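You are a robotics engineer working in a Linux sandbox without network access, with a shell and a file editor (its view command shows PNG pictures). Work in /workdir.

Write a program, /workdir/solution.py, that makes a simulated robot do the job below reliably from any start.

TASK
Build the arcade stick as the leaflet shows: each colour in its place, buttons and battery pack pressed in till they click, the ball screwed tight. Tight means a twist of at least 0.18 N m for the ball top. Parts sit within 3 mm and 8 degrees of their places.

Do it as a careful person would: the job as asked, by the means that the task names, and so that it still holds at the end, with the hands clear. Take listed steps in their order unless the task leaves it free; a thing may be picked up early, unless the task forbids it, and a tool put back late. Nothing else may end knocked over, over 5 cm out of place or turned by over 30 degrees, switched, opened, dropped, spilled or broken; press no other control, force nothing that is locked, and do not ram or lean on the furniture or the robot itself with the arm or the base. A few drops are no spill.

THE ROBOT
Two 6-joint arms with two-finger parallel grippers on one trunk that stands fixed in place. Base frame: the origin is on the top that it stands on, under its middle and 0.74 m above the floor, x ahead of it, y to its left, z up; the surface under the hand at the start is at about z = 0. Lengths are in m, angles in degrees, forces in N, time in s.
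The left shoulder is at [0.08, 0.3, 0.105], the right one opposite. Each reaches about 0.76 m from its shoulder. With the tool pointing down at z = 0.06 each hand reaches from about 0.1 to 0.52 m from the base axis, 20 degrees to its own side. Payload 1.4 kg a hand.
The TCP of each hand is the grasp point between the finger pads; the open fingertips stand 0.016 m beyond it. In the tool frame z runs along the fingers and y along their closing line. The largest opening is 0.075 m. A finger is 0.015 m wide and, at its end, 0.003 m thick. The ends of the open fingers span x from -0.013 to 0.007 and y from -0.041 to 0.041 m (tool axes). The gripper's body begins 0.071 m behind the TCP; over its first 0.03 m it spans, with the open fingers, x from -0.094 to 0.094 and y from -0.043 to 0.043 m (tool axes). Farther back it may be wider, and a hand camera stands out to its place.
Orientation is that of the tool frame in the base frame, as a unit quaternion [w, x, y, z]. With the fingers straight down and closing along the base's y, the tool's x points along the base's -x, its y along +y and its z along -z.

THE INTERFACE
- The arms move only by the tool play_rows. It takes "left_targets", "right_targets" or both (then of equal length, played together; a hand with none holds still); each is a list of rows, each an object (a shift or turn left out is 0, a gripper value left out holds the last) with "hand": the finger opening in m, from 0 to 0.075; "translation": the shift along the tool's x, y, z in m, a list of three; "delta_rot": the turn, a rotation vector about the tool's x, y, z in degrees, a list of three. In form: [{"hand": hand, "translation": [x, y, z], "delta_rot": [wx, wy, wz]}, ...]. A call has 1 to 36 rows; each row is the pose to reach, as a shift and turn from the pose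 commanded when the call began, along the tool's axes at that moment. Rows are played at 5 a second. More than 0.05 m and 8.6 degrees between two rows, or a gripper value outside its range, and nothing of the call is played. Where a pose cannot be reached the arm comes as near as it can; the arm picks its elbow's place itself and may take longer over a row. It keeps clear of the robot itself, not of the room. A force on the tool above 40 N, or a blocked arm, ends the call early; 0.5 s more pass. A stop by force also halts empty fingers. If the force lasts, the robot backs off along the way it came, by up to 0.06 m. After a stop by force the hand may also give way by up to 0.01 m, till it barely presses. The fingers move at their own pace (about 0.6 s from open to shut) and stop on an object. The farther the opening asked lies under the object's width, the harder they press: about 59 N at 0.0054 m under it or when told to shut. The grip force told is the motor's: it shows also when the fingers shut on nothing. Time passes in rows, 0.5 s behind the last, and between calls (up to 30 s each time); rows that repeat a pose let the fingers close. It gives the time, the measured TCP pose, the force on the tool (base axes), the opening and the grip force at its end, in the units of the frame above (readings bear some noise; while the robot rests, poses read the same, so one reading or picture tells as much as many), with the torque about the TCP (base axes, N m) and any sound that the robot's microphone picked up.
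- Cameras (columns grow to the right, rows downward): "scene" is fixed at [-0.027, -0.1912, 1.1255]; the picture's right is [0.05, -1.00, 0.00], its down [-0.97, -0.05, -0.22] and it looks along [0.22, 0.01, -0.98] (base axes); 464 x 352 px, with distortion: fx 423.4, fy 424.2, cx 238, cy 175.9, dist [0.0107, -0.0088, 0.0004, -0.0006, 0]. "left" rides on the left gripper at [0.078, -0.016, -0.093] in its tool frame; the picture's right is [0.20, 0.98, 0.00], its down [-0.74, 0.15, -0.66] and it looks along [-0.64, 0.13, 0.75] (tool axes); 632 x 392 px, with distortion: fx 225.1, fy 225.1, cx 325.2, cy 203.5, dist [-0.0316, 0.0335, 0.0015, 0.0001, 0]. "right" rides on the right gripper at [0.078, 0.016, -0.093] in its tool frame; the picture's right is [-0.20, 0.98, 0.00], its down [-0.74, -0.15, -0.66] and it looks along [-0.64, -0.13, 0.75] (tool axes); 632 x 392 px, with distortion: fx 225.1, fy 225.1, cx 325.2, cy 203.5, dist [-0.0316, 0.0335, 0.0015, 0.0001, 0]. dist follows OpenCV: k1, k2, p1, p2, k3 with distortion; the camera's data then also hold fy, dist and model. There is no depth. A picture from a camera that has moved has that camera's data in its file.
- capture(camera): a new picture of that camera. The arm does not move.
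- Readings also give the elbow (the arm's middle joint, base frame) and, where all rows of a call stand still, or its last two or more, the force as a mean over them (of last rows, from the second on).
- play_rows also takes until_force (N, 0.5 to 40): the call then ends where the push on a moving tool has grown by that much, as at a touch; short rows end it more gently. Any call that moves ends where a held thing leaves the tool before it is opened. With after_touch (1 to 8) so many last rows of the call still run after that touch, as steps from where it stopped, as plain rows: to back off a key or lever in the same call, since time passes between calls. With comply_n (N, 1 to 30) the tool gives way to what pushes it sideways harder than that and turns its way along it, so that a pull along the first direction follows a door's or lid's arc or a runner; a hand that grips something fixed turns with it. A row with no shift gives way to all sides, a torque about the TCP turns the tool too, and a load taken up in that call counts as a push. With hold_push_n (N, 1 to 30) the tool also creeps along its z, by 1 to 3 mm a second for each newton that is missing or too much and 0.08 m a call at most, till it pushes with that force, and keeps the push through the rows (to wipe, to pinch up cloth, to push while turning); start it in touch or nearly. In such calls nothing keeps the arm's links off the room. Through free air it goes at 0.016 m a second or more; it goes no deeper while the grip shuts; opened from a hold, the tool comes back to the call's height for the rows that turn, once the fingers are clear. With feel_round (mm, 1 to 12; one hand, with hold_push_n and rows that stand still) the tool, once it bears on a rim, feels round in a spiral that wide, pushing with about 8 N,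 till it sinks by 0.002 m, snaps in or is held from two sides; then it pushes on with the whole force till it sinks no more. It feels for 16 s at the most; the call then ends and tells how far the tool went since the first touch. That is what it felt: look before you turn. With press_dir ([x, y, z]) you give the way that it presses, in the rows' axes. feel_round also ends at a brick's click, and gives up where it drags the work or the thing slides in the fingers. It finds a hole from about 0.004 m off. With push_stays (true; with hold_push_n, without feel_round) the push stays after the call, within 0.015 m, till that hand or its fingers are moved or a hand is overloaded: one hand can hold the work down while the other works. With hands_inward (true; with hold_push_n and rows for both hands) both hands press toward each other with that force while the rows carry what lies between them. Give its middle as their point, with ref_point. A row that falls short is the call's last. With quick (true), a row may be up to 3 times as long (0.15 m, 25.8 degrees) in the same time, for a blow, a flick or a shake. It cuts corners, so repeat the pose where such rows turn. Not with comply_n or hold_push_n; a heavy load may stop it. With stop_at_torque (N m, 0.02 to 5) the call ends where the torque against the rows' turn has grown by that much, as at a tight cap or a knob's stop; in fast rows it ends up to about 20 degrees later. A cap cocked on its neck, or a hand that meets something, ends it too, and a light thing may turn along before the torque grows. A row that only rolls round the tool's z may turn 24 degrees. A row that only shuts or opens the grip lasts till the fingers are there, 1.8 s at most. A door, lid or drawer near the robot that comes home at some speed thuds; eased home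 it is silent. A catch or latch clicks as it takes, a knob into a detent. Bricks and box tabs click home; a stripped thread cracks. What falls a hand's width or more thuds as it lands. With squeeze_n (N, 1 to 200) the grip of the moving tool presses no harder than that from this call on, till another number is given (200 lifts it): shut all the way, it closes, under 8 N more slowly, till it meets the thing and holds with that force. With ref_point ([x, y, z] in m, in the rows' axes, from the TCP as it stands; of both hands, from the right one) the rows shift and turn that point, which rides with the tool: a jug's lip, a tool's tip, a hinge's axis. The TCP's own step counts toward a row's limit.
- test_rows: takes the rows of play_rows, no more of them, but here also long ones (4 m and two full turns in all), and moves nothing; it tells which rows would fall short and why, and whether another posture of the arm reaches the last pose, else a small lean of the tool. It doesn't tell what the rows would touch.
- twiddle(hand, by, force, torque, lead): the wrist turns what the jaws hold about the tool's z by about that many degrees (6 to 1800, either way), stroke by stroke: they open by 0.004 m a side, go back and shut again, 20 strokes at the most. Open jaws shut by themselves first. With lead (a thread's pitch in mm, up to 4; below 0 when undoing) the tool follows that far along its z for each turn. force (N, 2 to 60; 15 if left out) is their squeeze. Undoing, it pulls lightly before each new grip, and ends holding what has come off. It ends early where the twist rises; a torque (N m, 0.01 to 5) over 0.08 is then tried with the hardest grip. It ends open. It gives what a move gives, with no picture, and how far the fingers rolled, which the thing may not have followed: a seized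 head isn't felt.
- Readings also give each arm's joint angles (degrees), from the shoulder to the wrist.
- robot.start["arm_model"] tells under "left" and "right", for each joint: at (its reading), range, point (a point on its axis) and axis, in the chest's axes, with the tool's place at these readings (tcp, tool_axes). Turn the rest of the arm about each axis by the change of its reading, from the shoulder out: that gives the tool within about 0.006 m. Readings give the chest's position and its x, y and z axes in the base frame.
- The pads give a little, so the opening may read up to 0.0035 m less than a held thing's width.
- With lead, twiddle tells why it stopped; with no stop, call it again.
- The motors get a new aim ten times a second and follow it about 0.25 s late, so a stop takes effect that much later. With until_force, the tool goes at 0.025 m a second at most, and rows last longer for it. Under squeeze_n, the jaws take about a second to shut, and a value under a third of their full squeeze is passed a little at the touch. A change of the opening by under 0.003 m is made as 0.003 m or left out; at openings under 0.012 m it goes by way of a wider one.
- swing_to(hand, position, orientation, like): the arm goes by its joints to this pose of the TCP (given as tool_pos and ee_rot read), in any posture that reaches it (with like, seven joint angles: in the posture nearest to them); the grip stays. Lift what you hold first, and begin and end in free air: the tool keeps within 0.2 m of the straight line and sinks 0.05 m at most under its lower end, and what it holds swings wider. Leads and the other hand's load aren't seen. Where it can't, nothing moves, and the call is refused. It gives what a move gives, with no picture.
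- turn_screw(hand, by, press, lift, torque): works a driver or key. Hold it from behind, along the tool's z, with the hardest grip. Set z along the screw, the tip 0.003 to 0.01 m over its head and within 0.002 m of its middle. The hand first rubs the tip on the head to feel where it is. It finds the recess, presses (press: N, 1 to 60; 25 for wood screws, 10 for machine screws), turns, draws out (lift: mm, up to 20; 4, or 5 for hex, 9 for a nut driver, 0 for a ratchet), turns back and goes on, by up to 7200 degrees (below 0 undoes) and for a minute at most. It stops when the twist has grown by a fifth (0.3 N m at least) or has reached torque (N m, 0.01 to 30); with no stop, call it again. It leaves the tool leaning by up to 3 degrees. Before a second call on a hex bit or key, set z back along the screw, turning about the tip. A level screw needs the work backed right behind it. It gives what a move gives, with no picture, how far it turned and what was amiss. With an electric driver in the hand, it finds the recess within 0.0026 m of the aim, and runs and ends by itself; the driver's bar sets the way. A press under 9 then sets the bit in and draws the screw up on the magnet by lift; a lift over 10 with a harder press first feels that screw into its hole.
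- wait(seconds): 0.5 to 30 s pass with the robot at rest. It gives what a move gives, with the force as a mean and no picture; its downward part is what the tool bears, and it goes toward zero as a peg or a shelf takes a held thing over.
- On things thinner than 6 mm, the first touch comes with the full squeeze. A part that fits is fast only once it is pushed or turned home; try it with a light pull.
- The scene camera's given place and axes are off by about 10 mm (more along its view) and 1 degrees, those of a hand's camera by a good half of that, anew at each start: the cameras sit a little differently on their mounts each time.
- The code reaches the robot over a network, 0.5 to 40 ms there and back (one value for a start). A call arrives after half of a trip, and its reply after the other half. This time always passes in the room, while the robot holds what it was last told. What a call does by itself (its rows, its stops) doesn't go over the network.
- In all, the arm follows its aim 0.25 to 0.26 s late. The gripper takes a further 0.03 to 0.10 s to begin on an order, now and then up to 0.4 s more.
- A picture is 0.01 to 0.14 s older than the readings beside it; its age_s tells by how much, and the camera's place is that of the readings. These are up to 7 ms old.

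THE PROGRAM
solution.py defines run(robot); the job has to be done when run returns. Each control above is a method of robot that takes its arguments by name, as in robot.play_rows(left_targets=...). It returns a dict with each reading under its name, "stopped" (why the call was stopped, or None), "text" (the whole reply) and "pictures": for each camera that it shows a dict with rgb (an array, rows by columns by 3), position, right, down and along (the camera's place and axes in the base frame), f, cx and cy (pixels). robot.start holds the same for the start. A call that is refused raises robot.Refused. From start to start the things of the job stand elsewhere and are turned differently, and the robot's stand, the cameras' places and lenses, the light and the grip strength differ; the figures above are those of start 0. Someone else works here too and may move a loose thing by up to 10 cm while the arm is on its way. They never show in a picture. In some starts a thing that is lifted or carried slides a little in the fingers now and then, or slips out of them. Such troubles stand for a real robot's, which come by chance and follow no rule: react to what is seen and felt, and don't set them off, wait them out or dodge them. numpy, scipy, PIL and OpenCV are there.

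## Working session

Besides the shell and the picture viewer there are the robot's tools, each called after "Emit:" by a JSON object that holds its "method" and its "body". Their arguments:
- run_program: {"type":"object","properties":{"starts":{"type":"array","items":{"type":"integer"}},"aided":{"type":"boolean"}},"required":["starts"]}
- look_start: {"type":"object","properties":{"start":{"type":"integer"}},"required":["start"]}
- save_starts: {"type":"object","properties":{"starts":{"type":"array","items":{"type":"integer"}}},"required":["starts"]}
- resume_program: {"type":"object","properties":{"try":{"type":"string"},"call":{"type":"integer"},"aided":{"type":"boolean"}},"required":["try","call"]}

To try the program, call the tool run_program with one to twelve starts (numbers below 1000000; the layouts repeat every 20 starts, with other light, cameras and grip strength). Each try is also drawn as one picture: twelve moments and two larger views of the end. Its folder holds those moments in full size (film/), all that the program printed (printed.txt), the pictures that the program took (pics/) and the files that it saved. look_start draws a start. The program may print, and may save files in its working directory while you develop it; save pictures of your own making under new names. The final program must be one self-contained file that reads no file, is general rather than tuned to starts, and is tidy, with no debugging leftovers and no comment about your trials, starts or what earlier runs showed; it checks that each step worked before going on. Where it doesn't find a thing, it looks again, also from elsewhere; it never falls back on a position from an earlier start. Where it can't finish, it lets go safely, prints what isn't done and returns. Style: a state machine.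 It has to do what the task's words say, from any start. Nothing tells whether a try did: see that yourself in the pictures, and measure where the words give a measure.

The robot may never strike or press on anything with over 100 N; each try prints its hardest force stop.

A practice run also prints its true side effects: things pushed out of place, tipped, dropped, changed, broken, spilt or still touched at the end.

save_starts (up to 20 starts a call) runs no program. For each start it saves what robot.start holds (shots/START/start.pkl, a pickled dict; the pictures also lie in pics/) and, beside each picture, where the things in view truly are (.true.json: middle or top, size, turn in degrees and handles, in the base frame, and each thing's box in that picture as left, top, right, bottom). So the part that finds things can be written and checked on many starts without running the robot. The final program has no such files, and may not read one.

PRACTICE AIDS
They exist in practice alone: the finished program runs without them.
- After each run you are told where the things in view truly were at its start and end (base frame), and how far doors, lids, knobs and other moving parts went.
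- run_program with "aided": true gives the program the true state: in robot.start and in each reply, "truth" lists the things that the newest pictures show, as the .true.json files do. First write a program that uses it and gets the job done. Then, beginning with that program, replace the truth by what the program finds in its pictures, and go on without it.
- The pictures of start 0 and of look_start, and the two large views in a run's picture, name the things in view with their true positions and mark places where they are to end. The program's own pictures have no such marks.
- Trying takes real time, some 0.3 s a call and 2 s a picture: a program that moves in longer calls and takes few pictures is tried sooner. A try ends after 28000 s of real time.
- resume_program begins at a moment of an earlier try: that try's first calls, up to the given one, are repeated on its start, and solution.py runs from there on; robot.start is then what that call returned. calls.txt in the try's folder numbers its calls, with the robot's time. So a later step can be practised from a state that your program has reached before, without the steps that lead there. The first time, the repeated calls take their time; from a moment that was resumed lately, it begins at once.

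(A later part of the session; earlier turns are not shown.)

```bash
cd /workdir && cat src/s6.py src/s7.py
```

```text
class Bench:
    """The arms and what is known of the table."""

    def __init__(self, robot):
        self.robot = robot
        self.arms = [Arm(robot, name) for name in SIDES]
        self.parts = [Part(*step) for step in LEAFLET]
        self.room = Room()
        self.case = None
        self.things = []      # sightings of loose parts
        self.spots = self.room.level(0.015)[::4, ::4].reshape(-1, 3).astype(float)
        self.interest = np.zeros(len(self.spots))
        self.busy = None      # the arm that isn't parked

    def overview(self, picture=None):
        """Finds the case and the bare table in a picture of the scene camera; returns how far the case has moved."""
        if picture is None:
            self.park()
            for arm in self.arms:
                arm.fold(FOLDED)
        view = View(picture or self.robot.capture(camera="scene")["pictures"]["scene"])
        view.hidden = view.covered([carry(inv(view.pose), piece) for arm in self.arms for piece in arm.body()], 2)
        self.room.carve(view, view.table(), 2)
        rough = find_case(view, self.room)
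        fit = fit_outline([(view, case_model(self.parts))], inv(view.pose) @ rough, [0.02, 0.02, 1e-4, 0.01, 0.01, 4], (8, 5, 3, 2))
        before, self.case = self.case, level(view.pose @ fit.pose, PANEL_HEIGHT)
        print("overview", mm(self.case[:2, 3]), round(yaw_of(self.case), 1), fit.hits, round(fit.share, 2))  #D
        return np.inf if before is None else np.abs(carry(before, PANEL) - carry(self.case, PANEL)).max()

    def clearance(self, but=None, shaft=True):
        heights = self.room.tops()
        for arm, (corners, height) in itertools.product(self.arms, ((FOOT_SWEEP, 0), (FOOT_PLATE, 0.006))):
            self.room.stamp(heights, carry(arm.base @ foot(arm.side), corners), height)
        self.room.stamp(heights, carry(self.case, CASE_BODY), PANEL_HEIGHT)
        standing = [(thing.kind, thing.pose) for thing in self.things if thing is not but]
        standing += [(part.kind, self.case @ part.home) for part in self.parts if part.placed and (shaft or part.kind in HOLES)]
        for kind, pose in standing:
            self.room.stamp(heights, carry(pose, np.vstack(kind.pieces)), pose[2, 3] + kind.height)
        if shaft:
            self.room.stamp(heights, carry(self.case, SHAFT_BODY), PANEL_HEIGHT + SHAFT_LENGTH)
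        return Clearance(self.room, heights)

    def park(self):
        if self.busy:
            self.travel(self.busy, READY)
            self.busy.fold(FOLDED)
            self.busy = None

    def call_up(self, arm):
        """Gets an arm ready, the other one raised out of its way."""
        self.park()
        self.arms[arm is self.arms[0]].fold(RAISED)
        arm.fold(READY)
        arm.anchor()
        self.busy = arm

    def travel(self, arm, q, hand=None):
        """Takes an arm to joint readings by the clearest of a few ways, the other arm parked."""
        if self.busy is not arm:
            self.call_up(arm)
        clearance, opening = self.clearance(), max(arm.opening, hand or 0)
        azimuths = arm.side * np.array([arm.q[0], q[0], (arm.q[0] + q[0]) / 2, 0])
        vias = [None] + [(foot(arm.side) @ turn("z", azimuth) @ shift(0.26))[:2, 3] for azimuth in azimuths]
        ways = [arm.way_to(q, via=via) for via in vias]
        costs = [clearance.of_arm(arm, way, opening) + 0.1 * len(way) for way in ways]
        for index in np.argsort(costs):
            if arm.passes(ways[index]):
                return arm.follow(ways[index], hand)
        raise Interrupted("no clear way")

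    def vantages(self, arm):
        """Joint readings from which a hand's camera can look over the table."""
        stances = [np.r_[(foot(arm.side) @ turn("z", azimuth) @ shift(out))[:2, 3], TRAVEL_HEIGHT, 180, 0, roll]
                   for azimuth in range(-90, 76, 15) for out in (0.2, 0.28, 0.36, 0.42) for roll in range(-105, 106, 35)]
        joints = [arm.eased_at(stance) for stance in stances]
        joints = np.array([q for q in joints if arm.allows(q) and arm.tool_at(q)[0, 3] > 0.08])
        return joints[self.clearance().cost([arm.underside(q, arm.opening) for q in joints]) < 0.1]

    def in_sight(self, arm, q, points):
        """How well the hand's camera would see each point from joint readings, from 0 to 1."""
        camera = arm.tool_at(q) @ arm.mount
        local = carry(inv(camera), points)
        seen = sample(arm.lens.hidden, arm.lens.pixels(local), 1) == 0
        return (seen & ~self.behind_case(camera, points)) * np.clip((0.42 - np.linalg.norm(local, axis=1)) / 0.15, 0, 1)

    def on_case(self, points, margin=0.0):
        return (np.abs(carry(inv(self.case), points)[:, :2]) < PANEL[:, :2].max(0) + margin).all(1)

    def behind_case(self, camera, points, margin=0.0):
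        share = (PANEL_HEIGHT - points[:, 2:]) / (camera[2, 3] - points[:, 2:])
        return (share[:, 0] > 0.01) & self.on_case(points + share * (camera[:3, 3] - points), margin)

    def landmarks(self):
        """Points on the panel's rim and at its holes."""
        return carry(self.case, np.vstack([loop(PANEL, 0.02, DARK)[:, 0]] + [[np.r_[part.home[:2, 3], 0]] * 3 for part in self.parts]))

    def visit(self, arm, vantages, gains):
        """Looks from the best of some vantages that the arm can get to."""
        for index in np.argsort(gains)[::-1][:6]:
            try:
                self.travel(arm, vantages[index], 15 * MM)
                return arm.look()
            except Interrupted:
                continue
        return None

    def calibrate(self, arm):
        """Learns an arm's errors from views of the case; returns the views, or none if they disagree."""
        views, sightings = [], []
        while len(views) < 8 and len(sightings) < 4:
            vantages, landmarks = self.vantages(arm), self.landmarks()
            novelty = [np.prod([min(1, 0.2 + np.abs(q - used) @ [1, 1, 0, 0, 0, 0.6] / 70) for used, _ in views]) for q in vantages]
            view = self.visit(arm, vantages, np.array([self.in_sight(arm, q, landmarks).sum() for q in vantages]) * novelty)
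            if view is None:
                break
            views.append((arm.q, view))
            fit = fit_case(view, self.parts, self.case, wide=True)
            if fit.beats(0.67):
                sightings.append((arm.q, self.case @ inv(fit.pose)))
                worst = arm.calibrate(sightings)
        arm.calibrated = len(sightings) > 1 and worst < 5 * MM
        if not arm.calibrated:
            return []
        arm.wood = np.median([view.wood for _, view in views], axis=0)
        for q, view in views:
            view.pose = arm.tool_at(q) @ arm.mount
        return views

    def take_in(self, arm, q, view):
        """Brings the list of loose parts and the map up to date with a hand's view."""
        camera = inv(view.pose)
        self.things = [thing for thing in self.things if not is_gone(view, thing)]
        wanted = {(part.kind, part.colour) for part in self.parts if not part.placed}
        view.case = view.covered([carry(camera @ self.case, CASE_BODY)], 3) > 0
        for rivals in detect(view, wanted):
            same = [thing for thing in self.things if is_same(thing, rivals[0], view)]
            if same:
                same[0].add(rivals)
            else:
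                self.things.append(Thing(rivals))
        known = view.covered([carry(camera @ thing.pose, piece) for thing in self.things for piece in thing.kind.pieces], 7)
        self.room.carve(view, view.table() | ((known > 0) & (view.hidden == 0)), 0.5)
        self.interest *= 1 - 0.7 * self.in_sight(arm, q, self.spots)

    def wonder(self, near=None):
        """Marks where loose parts may lie: round a place, or anywhere within reach."""
        reach = np.min([np.linalg.norm(self.spots[:, :2] - foot(side)[:2, 3], axis=1) for side in SIDES.values()], axis=0)
        possible = (reach > 0.05) & (reach < 0.55) & (self.spots[:, 0] > 0) & ~self.on_case(self.spots)
        centre, spread = (self.case, 0.45) if near is None else (near, 0.12)
        distance = np.linalg.norm(self.spots[:, :2] - centre[:2, 3], axis=1)
        self.interest = possible * (0.03 + 1 / (1 + (distance / spread) ** 6))

    @property
    def workers(self):
        return [arm for arm in self.arms if arm.calibrated]

    def explore(self):
        """Takes the view that shows most of what is of interest; returns whether there was one."""
        offers = []
        for arm in self.workers:
            vantages = self.vantages(arm)
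            gains = np.array([self.in_sight(arm, q, self.spots) @ self.interest for q in vantages])
            offers.append((gains.max(initial=0) * (1.5 if arm is self.busy else 1), arm, vantages, gains))
        _, arm, vantages, gains = max(offers, key=lambda offer: offer[0])
        view = self.visit(arm, vantages, gains)
        if view is not None:
            self.take_in(arm, arm.q, view)
        return view is not None

    def find(self, part, likeness=0.999):
        """The thing that is most like a part, or None."""
        return max((thing for thing in self.things if thing.likeness(part) >= likeness),
                   key=lambda thing: (thing.likeness(part), thing.worth), default=None)

    def locate(self, view, part, place, span):
        """Pose of a loose part near a place in a hand's view, or None."""
        if self.behind_case(view.pose, place[None, :3, 3], part.kind.radius)[0]:
            view.hidden |= view.covered([carry(inv(view.pose) @ self.case, CASE_BODY)], 3)
        return locate(view, part.kind, part.colour, place, span)

    def sight_case(self, view):
        """Corrects the pose of the case by a hand's view; returns whether it was made out."""
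        for wide in (False, True):
            fit = fit_case(view, self.parts, self.case, wide)
            print("   case", mm(to_step(inv(self.case) @ view.pose @ fit.pose)), fit.hits, round(fit.share, 2))  #D
            if fit.beats(0.6 if wide else 0.54):
                self.case = view.pose @ fit.pose
                return True
        return False


# ---------------------------------------------------------------- planning

TILTS = (0, 10, -10, 20, -20, 30, -30)
HOVER = 0.055        # of the fingertips above the table, for a look at a part
BERTH = 14 * MM      # by which the fingers open wider than a part to take it
RELEASE = 8 * MM     # and to let it go
MARGINS = (8 * MM, 3 * MM)   # by which the hand may stray from a pose without meeting the robot
DETOUR = 25          # the cost of setting a part down on the way
CROWDED = 120        # a cost at which the hand would meet something


@dataclass
class Stance:
    """A way to hold a part that stands at a place; the lower the cost, the better."""
    cost: float
    arm: Arm
    place: np.ndarray
    grasp: np.ndarray
    poses: list          # of the tool, highest first
    verdicts: dict = field(default_factory=dict)   # whether it is in reach, by margin


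class Planner:
    """Chooses the arm and the way of holding a part."""

    def __init__(self, bench, part, thing=None):
        self.bench, self.part, self.kind, self.empty_handed = bench, part, part.kind, thing is not None
        self.table, self.panel = bench.clearance(but=thing), bench.clearance(shaft=part.kind in HOLES)

    def stances(self, arm, places, grasp, heights, opening, clearance, drawback):
        """The stances, best first, with the fingertips going between two heights."""
        found = []
        for place in places:
            poses = [with_tips_at(place @ grasp, height) for height in heights]
            joints = [arm.joints_for(pose) for pose in poses]
            room = min(joint_room(q) for q in joints)
            if room > 2 and all(arm.allows(q) for q in joints):
                cost = clearance.of_arm(arm, joints, opening) + max(0, 8 - room) + abs(joints[-1][5]) / 100
                cost += sum(8 * np.exp(-(np.linalg.norm(to_step(inv(pose) @ poses[-1])[3:]) / 20) ** 2)
                            for pose in self.part.shunned if apart(pose, poses[-1]) < 0.04)
                found.append(Stance(cost + drawback(joints[-1], place), arm, place, grasp, poses))
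        return sorted(found, key=lambda stance: stance.cost)

    def on_table(self, arm, places, grasp):
        def hidden(q, place):
            return 10 * self.bench.behind_case(arm.tool_at(q) @ arm.mount, place[None, :3, 3] + [0, 0, self.kind.waist / 2], 0.01)[0]

        return self.stances(arm, places, grasp, (HOVER, 0), self.kind.width + BERTH, self.table, hidden)

    def on_panel(self, arm, grasp):
        part, kind, case, landmarks = self.part, self.kind, self.bench.case, self.bench.landmarks()

        def blind(q, _):
            return 12 * max(0, 0.5 - self.bench.in_sight(arm, q, landmarks).mean())

        entry = (case @ part.entry)[2, 3] + kind.tips
        heights = entry + 0.012, max(entry - STAGES[kind][-1] * MM, PANEL_HEIGHT + 0.005)
        return self.stances(arm, kind.turned(level(case @ part.home, 0)), grasp, heights, kind.width + RELEASE, self.panel, blind)

    def first_in_reach(self, stances, margins=MARGINS):
        """The best of the stances that the robot finds clear of itself, with the first margin that allows one."""
        for margin, stance in itertools.product(margins, stances[:8]):
            if stance.cost < CROWDED and margin not in stance.verdicts:
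                stance.verdicts[margin] = self.in_reach(stance, margin)
            if stance.verdicts.get(margin):
                return stance
        return None

    def in_reach(self, stance, margin):
        arm, (highest, lowest) = stance.arm, stance.poses
        if arm is not self.bench.busy:
            self.bench.call_up(arm)
        if self.empty_handed and abs(arm.opening - self.kind.width - BERTH) > 4 * MM:
            arm.grip(self.kind.width + BERTH)
        corners = [shift(x, y) @ pose for pose in (highest, shift(z=-0.008 - margin) @ lowest)
                   for x, y in margin * np.array([(1, 0), (0, 1), (-1, 0), (0, -1)])]
        joints = [np.clip(arm.joints_for(pose), JOINT_LOW + 0.1, JOINT_HIGH - 0.1) for pose in corners]
        return arm.passes([READY, READY + [joints[0][0], 0, 0, 0, 0, joints[0][5]]] + joints, strict=False)

    def pick(self, place):
        """The best stance for taking the part up, and whether it can be taken home in that grasp."""
        bench, kind, places = self.bench, self.kind, self.kind.turned(level(place, 0))
        offers = []   # cost, stances for taking it up, and those for putting it home if there are any
        for tilt, lean in [(tilt, 0) for tilt in TILTS] + list(itertools.product(TILTS, (-10, 10))):
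            if offers and min(offer[0] for offer in offers) < 0.3 * abs(tilt) + (DETOUR if lean else 3) and self.best_of(offers, MARGINS[:1]):
                break
            for arm in bench.workers:
                picks = self.on_table(arm, places, kind.grasp(tilt, lean))
                if picks:
                    fits = self.on_panel(arm, kind.grasp(tilt)) if not lean and (kind is not BALL or tilt == 0) else []
                    cost = picks[0].cost + abs(tilt) * (0.6 if kind is COVER else 0.3) + abs(lean) * 0.3 + (arm is not bench.busy)
                    offers += [(cost + DETOUR, picks, None)] + [(cost + fit.cost, picks, fits) for fit in fits[:1]]
        return self.best_of(offers, MARGINS) or (None, False)

    def best_of(self, offers, margins):
        for margin, (_, picks, fits) in itertools.product(margins, sorted(offers, key=lambda offer: offer[0])[:12]):
            pick = self.first_in_reach(picks, [margin])
            if pick and (self.first_in_reach(fits, [margin]) if fits else self.rest(pick.arm, pick.grasp)):
                return pick, bool(fits)
        return None

    def fit(self, arm, grasp):
        """The best stance for putting the part in its place."""
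        return self.first_in_reach(self.on_panel(arm, grasp))

    def rest(self, giver, grasp):
        """A stance for setting the part down on free table, from where an arm can take it home."""
        bench, kind = self.bench, self.kind
        spots = bench.spots[self.table.free(bench.spots, kind.radius + 0.02) & (bench.spots[:, 0] > 0.08)]
        offers = []
        for taker in bench.workers:
            tilt = next((tilt for tilt in (TILTS[:5] if kind is not BALL else (0,)) if self.on_panel(taker, kind.grasp(tilt))), None)
            if tilt is None:
                continue
            reaches = [np.linalg.norm(spots[:, :2] - foot(arm.side)[:2, 3], axis=1) for arm in (giver, taker)]
            awkward = np.maximum(np.abs(reaches[0] - 0.31), np.abs(reaches[1] - 0.3))
            for spot in spots[np.argsort(awkward)[:36:2]]:
                places = [shift(*spot[:2]) @ turn("z", yaw) for yaw in range(0, 360, 20)]
                for drop in self.on_table(giver, places, grasp)[:3 if kind is PACK else 1]:
                    picks = self.on_table(taker, kind.turned(drop.place) if kind is PACK else places, kind.grasp(tilt))
                    if picks:
                        offers.append((drop.cost + picks[0].cost + abs(tilt) + (taker is not giver), drop))
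        return self.first_in_reach([drop for _, drop in sorted(offers, key=lambda offer: offer[0])])
```

```bash
cd /workdir && cat src/s8.py
```

```text
# ---------------------------------------------------------------- the job

CARRYING_GRIP = 20     # N
HARDEST_PRESS = 32     # N
TIGHT = 0.38           # N m as read, which includes the wrist's friction
THREAD_PITCH = 1 * MM
MOST_FAILURES = 12     # with one part


class Job:
    """The state machine: each state is a method that returns the next one, or None at the end."""

    def __init__(self, robot):
        self.robot, self.bench = robot, Bench(robot)
        self.part, self.thing = self.bench.parts[0], None
        self.pick, self.direct = None, False   # the stance for taking the part up, and whether it goes home in that grasp
        self.place = None      # of the part on the table, or where it was last known to be
        self.target = None     # its pose in the case's frame when it is home
        self.goal = None       # the pose of the tool that is being worked at
        self.held = None       # the part's pose in the tool frame while a hand has it
        self.gripped = 0.0     # the opening of that hand
        self.misses = 0        # failures since it was taken up
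        self.stroke = []       # the ball's yaws through which the wrist can turn it, clockwise
        self.turned = self.start_height = 0.0

    def run(self):
        state, stops = self.prepare, 0
        while state and stops < 60:
            print(state.__name__.upper(), self.part.name if state.__name__ == "think" else "", self.robot.n)  #D
            try:
                state = state()
            except (Interrupted, self.robot.Refused) as trouble:
                state, stops = self.failed(self.recover, trouble), stops + 1
        missing = [part.name for part in self.bench.parts if not part.done]
        print("Not done: " + ", ".join(missing) if missing else "The arcade stick is built.")

    @property
    def arm(self):
        return self.pick.arm

    def failed(self, then, why):
        """Counts a setback against the present part and names the state to go on with."""
        print(f"{self.part.name}: {why}")
        print("!! FAILED", why)  #D
        self.part.failures += 1
        self.misses += 1
        if self.goal is not None:
            self.part.shunned.append(self.goal)
        return then if self.part.failures <= MOST_FAILURES else self.give_up

    # Getting to know the table

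    def prepare(self):
        bench = self.bench
        bench.overview(self.robot.start["pictures"]["scene"])
        for arm in bench.arms:
            arm.follow(arm.way_to(READY))
            arm.fold(FOLDED)
            arm.find_camera()
        bench.overview()
        for arm in bench.arms:
            arm.elbow_room = max(arm.elbow_room, bench.room.breadth(arm.side) - 0.3 - 0.075)
        print("elbow room", [arm.elbow_room for arm in bench.arms])  #D
        bench.wonder()
        return self.calibrate

    def calibrate(self):
        """Ties each arm to the case, which must not have moved meanwhile."""
        bench = self.bench
        for arm in bench.arms:
            for _ in range(3):
                views, case = bench.calibrate(arm), bench.case
                if bench.overview() < 6 * MM:
                    bench.case = case
                    break
            print("cal", arm.name, len(views), mm(arm.base[:3, 3]), arm.offsets)  #D
            for q, view in views:
                bench.take_in(arm, q, view)
        return self.survey if bench.workers else self.failed(self.calibrate, "the case is not made out")

    def survey(self):
        bench = self.bench
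        for _ in range(4):
            if all(bench.find(part) for part in bench.parts) or not bench.explore():
                break
        return self.choose

    # Taking a part up

    def choose(self):
        """Takes the next step of the leaflet; what goes on the shaft needs what lies under it."""
        for part in self.bench.parts if self.bench.workers else ():
            if not part.done and part.failures <= MOST_FAILURES:
                self.part, self.place = part, self.place if part is self.part else None
                return self.think
            if not part.done and part.kind not in HOLES:
                break
        return self.finish

    def think(self):
        self.thing, self.goal = self.bench.find(self.part, 0.8), None
        if self.thing is None:
            return self.search
        self.place = self.thing.pose
        self.pick, self.direct = Planner(self.bench, self.part, self.thing).pick(self.place)
        if self.pick is None:
            self.bench.wonder(self.place)
            self.bench.explore()
            self.thing.doubt(self.part)
            return self.failed(self.think, "no way to take it")
        print("  plan", self.pick.arm.name, self.direct, "tilt %.0f lean %.0f cost %.1f yaw %.0f" % (180 - tilt_of(self.pick.grasp), 57.3 * self.pick.grasp[2, 1], self.pick.cost, yaw_of(self.pick.place)), self.arm.joints_for(self.pick.poses[1]).round(), mm(self.place[:2, 3]))  #D
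        return self.approach

    def search(self):
        """Looks round where the part last was, then everywhere."""
        for near, views in ((self.place, 4), (None, 10)):
            self.bench.wonder(near)
            for _ in range(views):
                self.bench.explore()
                if self.bench.find(self.part):
                    return self.think
        self.bench.overview()
        self.part.failures += 4
        return self.failed(self.search, "not found")

    def forget(self):
        self.bench.things = [thing for thing in self.bench.things if thing is not self.thing]

    def approach(self):
        """Hovers over the part and makes sure that it is there, with room for the fingers."""
        bench, pick, kind = self.bench, self.pick, self.part.kind
        self.goal = pick.poses[0]
        bench.travel(pick.arm, pick.arm.joints_for(self.goal), kind.width + BERTH)
        view = self.arm.look()
        bench.take_in(self.arm, self.arm.q, view)
        if self.thing not in bench.things or self.thing.likeness(self.part) < 1:
            self.thing.doubt(self.part)
            return self.failed(self.think, "not where it was")
        place = bench.locate(view, self.part, pick.place, 14 * MM)
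        if place is None:
            self.forget()
            return self.failed(self.think, "not made out")
        self.place = self.thing.pose = place
        lowest = self.arm.joints_for(with_tips_at(place @ pick.grasp, 0))
        if bench.clearance(but=self.thing).of_arm(self.arm, [lowest], self.arm.opening) > pick.cost + 40:
            return self.failed(self.think, "something is in the way")
        return self.straddle

    def straddle(self):
        """Lowers the open fingers round the part till they touch the table, which tells its height."""
        bench, arm, grasp, kind = self.bench, self.arm, self.pick.grasp, self.part.kind
        slant = arm.opening / 2 * abs(grasp[2, 1])
        arm.glide(with_tips_at(self.place @ grasp, kind.height + slant + 8 * MM))
        view = arm.look()
        place = bench.locate(view, self.part, self.place, 6 * MM)
        if place is None:
            self.thing.doubt(self.part)
            return self.failed(self.retreat, "gone from under the hand")
        arm.settle(with_tips_at(place @ grasp, kind.height + slant + 8 * MM), 1.8 * MM)
        table = arm.feel(place @ grasp, slant) - slant
        print("   table %.1f push %.1f" % (table / MM, arm.push))  #D
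        if table > 12 * MM:
            self.thing.doubt(self.part)
            return self.failed(self.retreat, "the fingers met something")
        to_eye = view.pose[:3, 3] - place[:3, 3] - [0, 0, kind.height / 2]
        self.place = shift(*to_eye * table / to_eye[2]) @ place
        return self.take

    def take(self):
        bench, arm, grasp = self.bench, self.arm, self.pick.grasp
        arm.settle(self.place @ grasp, 1.2 * MM)
        place = bench.locate(arm.look(), self.part, self.place, 4 * MM)
        if place is None:
            return self.failed(self.retreat, "gone from between the fingers")
        arm.settle(place @ grasp, 2.5 * MM)
        miss = to_step(grasp @ inv(arm.tool) @ place)
        print("   take", mm(miss))  #D
        if not self.close_on(inv(grasp) @ from_step(miss * [1, 0, 1, 0, 1, 0])):
            self.thing.doubt(self.part)
            return self.failed(self.retreat, "not the width of the part")
        self.forget()
        arm.rise(HOVER - self.part.kind.tips)
        return self.bring if self.direct else self.set_down

    def close_on(self, held):
        """Grips the part, expected at a pose in the tool frame; returns whether the opening bears that out."""
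        arm, width = self.arm, self.part.kind.width
        arm.grip(0, squeeze_n=CARRYING_GRIP)
        print("   opening %.1f" % (arm.opening / MM))  #D
        if -4 * MM < arm.opening - width < 1.5 * MM:
            self.held, self.gripped, self.misses, arm.heard_snap = held, arm.opening, 0, False
        else:
            arm.grip(width + BERTH)
        return self.held is not None

    def has_hold(self):
        return abs(self.arm.opening - self.gripped) < 2 * MM

    def clear(self, arm):
        """Lifts a hand clear of the loose parts and, over the case, of the shaft."""
        height = 0.11 if self.bench.on_case(arm.tool[None, :3, 3], 0.01)[0] else HOVER
        if height > tip_height(arm.tool) + 5 * MM:
            arm.rise(height - tip_height(arm.tool))

    def retreat(self):
        self.clear(self.arm)
        return self.think

    def lost(self):
        arm = self.arm
        self.held, self.place, self.goal = None, arm.tool, None
        self.clear(arm)
        arm.look()  #D
        return self.failed(self.search, "dropped")

    def set_down(self):
        """Stands the part on the table, to be taken up anew."""
        bench, arm, kind = self.bench, self.arm, self.part.kind
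        if not self.has_hold():
            return self.lost
        rest = Planner(bench, self.part).rest(arm, inv(self.held))
        self.goal = rest.poses[0] if rest else self.pick.poses[0]
        bench.travel(arm, arm.joints_for(self.goal))
        if not self.has_hold():
            return self.lost
        tips = tip_height(inv(self.held))
        arm.glide(with_tips_at(self.goal, tips + 0.012))
        arm.feel(self.goal, tips, pace=0.002)
        arm.relax()
        arm.grip(kind.width + BERTH)
        self.place, self.held, self.goal = level(arm.tool @ self.held, 0), None, None
        bench.things.append(Thing([Sighting(kind, self.part.colour, self.place, 0.5, (arm.tool @ arm.mount)[:3, 3])]))
        self.clear(arm)
        return self.failed(self.think, "set down for a new grasp")

    # Putting it in its place

    def over_home(self, height):
        """Pose of the tool with the part's underside at a height above its hole or the shaft."""
        part = self.part
        return self.bench.case @ shift(z=(part.entry - part.home)[2, 3] + height) @ self.target @ inv(self.held)

    def look_at_work(self):
        """Corrects the poses of the part in the hand and of the case; returns whether the case was made out."""
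        arm, kind = self.arm, self.part.kind
        view = arm.look()
        if self.held is not None:
            fit = fit_held(view, kind, inv(arm.mount) @ self.held)
            print("   held", mm(to_step(inv(self.held) @ arm.mount @ fit.pose)), fit.hits, round(fit.share, 2))  #D
            if fit.beats(0.35):
                self.held = self.held @ from_step(to_step(inv(self.held) @ arm.mount @ fit.pose) * [1, 0, 1, 0, 1, 0])
            view.hidden |= view.covered([carry(inv(arm.mount) @ self.held, piece) for piece in kind.pieces], 4)
        return self.bench.sight_case(view)

    def bring(self):
        """Takes the part over its place, high enough to clear the shaft, and finds the case from there."""
        bench, arm, part = self.bench, self.arm, self.part
        if not self.has_hold():
            return self.lost
        stance = Planner(bench, part).fit(arm, inv(self.held)) if self.misses < 4 else None
        if stance is None:
            return self.set_down
        self.goal, self.target = stance.poses[0], part.home @ turn("z", yaw_of(stance.place) - yaw_of(bench.case))
        bench.travel(arm, arm.eased(self.over_home(SHAFT_LENGTH + 0.012 - part.entry[2, 3])))
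        if not self.has_hold():
            return self.lost
        before = bench.case
        if not self.look_at_work():
            bench.overview()
            return self.failed(self.bring, "the case has moved")
        return self.align if apart(before, bench.case) < 0.015 else self.failed(self.bring, "the case has shifted")

    def align(self):
        """Holds the part just over its place; after a miss, a little to either side of it."""
        arm = self.arm
        arm.glide(self.over_home(9 * MM))
        if not self.has_hold():
            return self.lost
        if not self.look_at_work():
            return self.failed(self.bring, "the case is not made out")
        self.held = self.held @ shift((0, 0, 2 * MM, -2 * MM)[self.misses % 4])
        arm.settle(self.over_home(5 * MM))
        print("   align", mm(to_step(inv(self.over_home(5 * MM)) @ arm.tool)), self.robot.n)  #D
        return self.insert if self.has_hold() else self.lost

    def insert(self):
        """Lowers the part gently, stage by stage; on the shaft's shoulder it is rubbed to and fro till it passes."""
        arm, kind = self.arm, self.part.kind
        for stage, depth in enumerate(STAGES[kind]):
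            goal = self.over_home(-depth * MM)
            arm.glide(goal, pace=0.002)
            for radius, bearing in ((6, 0), (7, 30), (8, 15), (8, 45)) if stage and kind not in HOLES else ():
                if tip_height(arm.tool) - tip_height(goal) < 3.5 * MM:
                    break
                print("   insert gap %.1f push %.1f" % ((tip_height(arm.tool) - tip_height(goal)) / MM, arm.push), mm(to_step(inv(goal) @ arm.tool)))  #D
                arm.rub(radius * MM, bearing)
            gap = tip_height(arm.tool) - tip_height(goal)
            print("   insert gap %.1f push %.1f" % (gap / MM, arm.push), mm(to_step(inv(goal) @ arm.tool)))  #D
            if not self.has_hold():
                return self.lost
            if gap > 3.5 * MM:
                if stage == 0 and gap > (depth + 2) * MM:
                    self.held = self.held @ shift(z=depth * MM - gap)
                arm.relax()
                arm.rise(tip_height(self.over_home(9 * MM)) - tip_height(arm.tool))
                return self.failed(self.align if self.misses < 3 else self.set_down, "it does not go in")
        self.part.placed = True
        return self.start_thread if kind is BALL else self.let_go

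    def let_go(self):
        arm, part = self.arm, self.part
        arm.grip(part.kind.width + RELEASE)
        self.held, self.goal = None, arm.tool
        top = (self.bench.case @ part.home)[2, 3] + part.kind.height
        arm.rise(max(top, 0 if part.kind in HOLES else PANEL_HEIGHT + SHAFT_LENGTH) + 0.016 - tip_height(arm.tool))
        if part.kind in HOLES:
            return self.press
        part.done = part.failures <= MOST_FAILURES
        arm.look()  #D
        return self.choose

    def press(self):
        """Presses on the part's top with the shut fingertips till it clicks."""
        arm, part = self.arm, self.part
        self.look_at_work()
        top = self.bench.case @ self.target @ shift(z=part.kind.height)
        tool = shift(*top[:3, 3] - self.goal[:3, 3]) @ self.goal @ shift(z=-TIP)
        tool = with_tips_at(tool, top[2, 3])
        arm.grip(0)
        arm.settle(shift(z=10 * MM) @ tool, 1.5 * MM)
        arm.touch(tool, 6 * MM, pace=0.003)
        for _ in range(10):
            gap = tip_height(arm.tool) - top[2, 3]
            print("   press gap %.1f push %.1f" % (gap / MM, arm.push), mm(to_step(inv(tool) @ arm.tool)))  #D
            if arm.heard_snap or arm.push > HARDEST_PRESS or not -5 * MM < gap < 6 * MM:
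                break
            arm.force(shift(z=-6 * MM))
        arm.relax()
        arm.rise(0.018)
        part.done = arm.heard_snap
        return self.choose if part.done else self.failed(self.press if gap < 4 * MM else self.take_out, "no click")

    def take_out(self):
        """Takes a part that sits askew out of its hole again."""
        arm, kind = self.arm, self.part.kind
        arm.grip(kind.width + RELEASE)
        arm.settle(with_tips_at(self.goal, tip_height(arm.tool)), 1.5 * MM)
        arm.glide(self.goal, pace=0.004)
        if not self.close_on(inv(self.pick.grasp)):
            return self.failed(self.give_up, "stuck askew")
        self.part.placed = False
        arm.rise(0.03)
        self.look_at_work()
        return self.set_down

    # Screwing the ball on

    def on_shaft(self, yaw, press=0.0):
        """Joint readings with the ball at a yaw, as far down the thread as it has been turned."""
        tool = level(self.bench.case @ self.part.home, 0)
        tool = tool @ turn("z", yaw - yaw_of(tool)) @ inv(self.held)
        return self.arm.joints_for(with_tips_at(tool, self.start_height - THREAD_PITCH * self.turned / 360 - press))

    def ball_yaw(self):
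        middle = (self.stroke[0] + self.stroke[-1]) / 2
        return middle + wrap(yaw_of(self.arm.tool @ self.held) - middle)

    def start_thread(self):
        """Rests the ball on the thread and works out how far the wrist can turn it either way."""
        arm, clearance = self.arm, self.bench.clearance(shaft=False)
        self.start_height = arm.feel(self.over_home(0), tip_height(arm.tool), pace=0.002)
        self.turned, yaw, ends = 0.0, yaw_of(arm.tool @ self.held), []
        print("   thread %.1f" % ((self.start_height - tip_height(self.over_home(0))) / MM))  #D
        for way in (6, -6):
            yaws = list(itertools.takewhile(
                lambda to: joint_room(q := self.on_shaft(to)) > 4 and arm.allows(q) and clearance.cost([arm.underside(q, 0.045)])[0] < 20,
                yaw + way * np.arange(1, 45)))
            while yaws and not arm.passes([self.on_shaft(to, 8 * MM) for to in yaws]):
                yaws = yaws[:-2]
            ends.append(yaws)
        self.stroke = ends[0][::-1] + [yaw] + ends[1]
        print("   stroke", len(self.stroke) * 6)  #D
        return self.screw if len(self.stroke) > 4 else self.failed(self.give_up, "no room to turn it")

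    def screw(self):
        """Turns the ball through one stroke of the wrist, unless the twist rises."""
        arm, before = self.arm, self.ball_yaw()
        arm.grip(0, squeeze_n=200)
        try:
            arm.follow([self.on_shaft(yaw, 5 * MM) for yaw in self.stroke if yaw < before - 2] or [arm.q], stop_at_torque=0.2)
            following = self.regrip
        except Interrupted:
            following = self.tighten
        self.turned += before - self.ball_yaw()
        print("   turned %.0f twist %.2f z %.1f" % (self.turned, arm.twist, tip_height(arm.tool) / MM), tr(self.robot, "ball top", "arcade stick case"))  #D
        return following if self.turned < 10 * 360 else self.failed(self.give_up, "it does not get tight")

    def regrip(self):
        """Opens the fingers and winds the wrist back."""
        arm, now = self.arm, self.ball_yaw()
        arm.relax()
        arm.grip(BALL.width + BERTH)
        arm.follow([self.on_shaft(yaw) for yaw in self.stroke[::-1] if yaw > now] or [arm.q])
        arm.settle(arm.tool_at(self.on_shaft(self.stroke[0])), 1.2 * MM)
        return self.screw

    def tighten(self):
        """Twists in small steps, bearing down to keep the case still, till the mean of the last readings says tight."""
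        arm, axis, before = self.arm, level(self.bench.case @ self.part.home, 0), self.ball_yaw()
        arm.force(shift(z=-8 * MM))
        twists = []
        while self.ball_yaw() > self.stroke[-1] + 3 and len(twists) < 20:
            arm.force(axis @ turn("z", -3) @ inv(axis))
            twists.append(arm.twist)
            if len(twists) >= 5 and not TIGHT / 3 < np.mean(twists[-5:]) < TIGHT:
                break
        print("   tighten %.1f" % (before - self.ball_yaw()), twists, tr(self.robot, "ball top", "arcade stick case"))  #D
        self.turned += before - self.ball_yaw()
        arm.relax()
        if len(twists) >= 5 and np.mean(twists[-5:]) >= TIGHT:
            return self.let_go
        return self.regrip if len(twists) < 5 or max(twists) > TIGHT / 2 else self.screw

    # Trouble and the end

    def recover(self):
        """Backs out of a move that was stopped."""
        arm, part = self.bench.busy, self.part
        if not self.bench.workers:
            return self.calibrate
        if part.placed and not part.done:
            return self.let_go if part.kind is not BALL or self.held is None else self.regrip if self.stroke else self.start_thread
        if self.held is not None and not self.has_hold():
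            return self.lost
        if arm:
            self.clear(arm)
        return self.choose if self.held is None else self.bring if self.direct else self.set_down

    def give_up(self):
        """Leaves the part, standing on the table if it is still in the hand."""
        self.part.failures += MOST_FAILURES
        if self.held is None:
            return self.choose
        return self.let_go if self.part.placed else self.set_down

    def finish(self):
        self.bench.park()


def run(robot):
    Job(robot).run()
```

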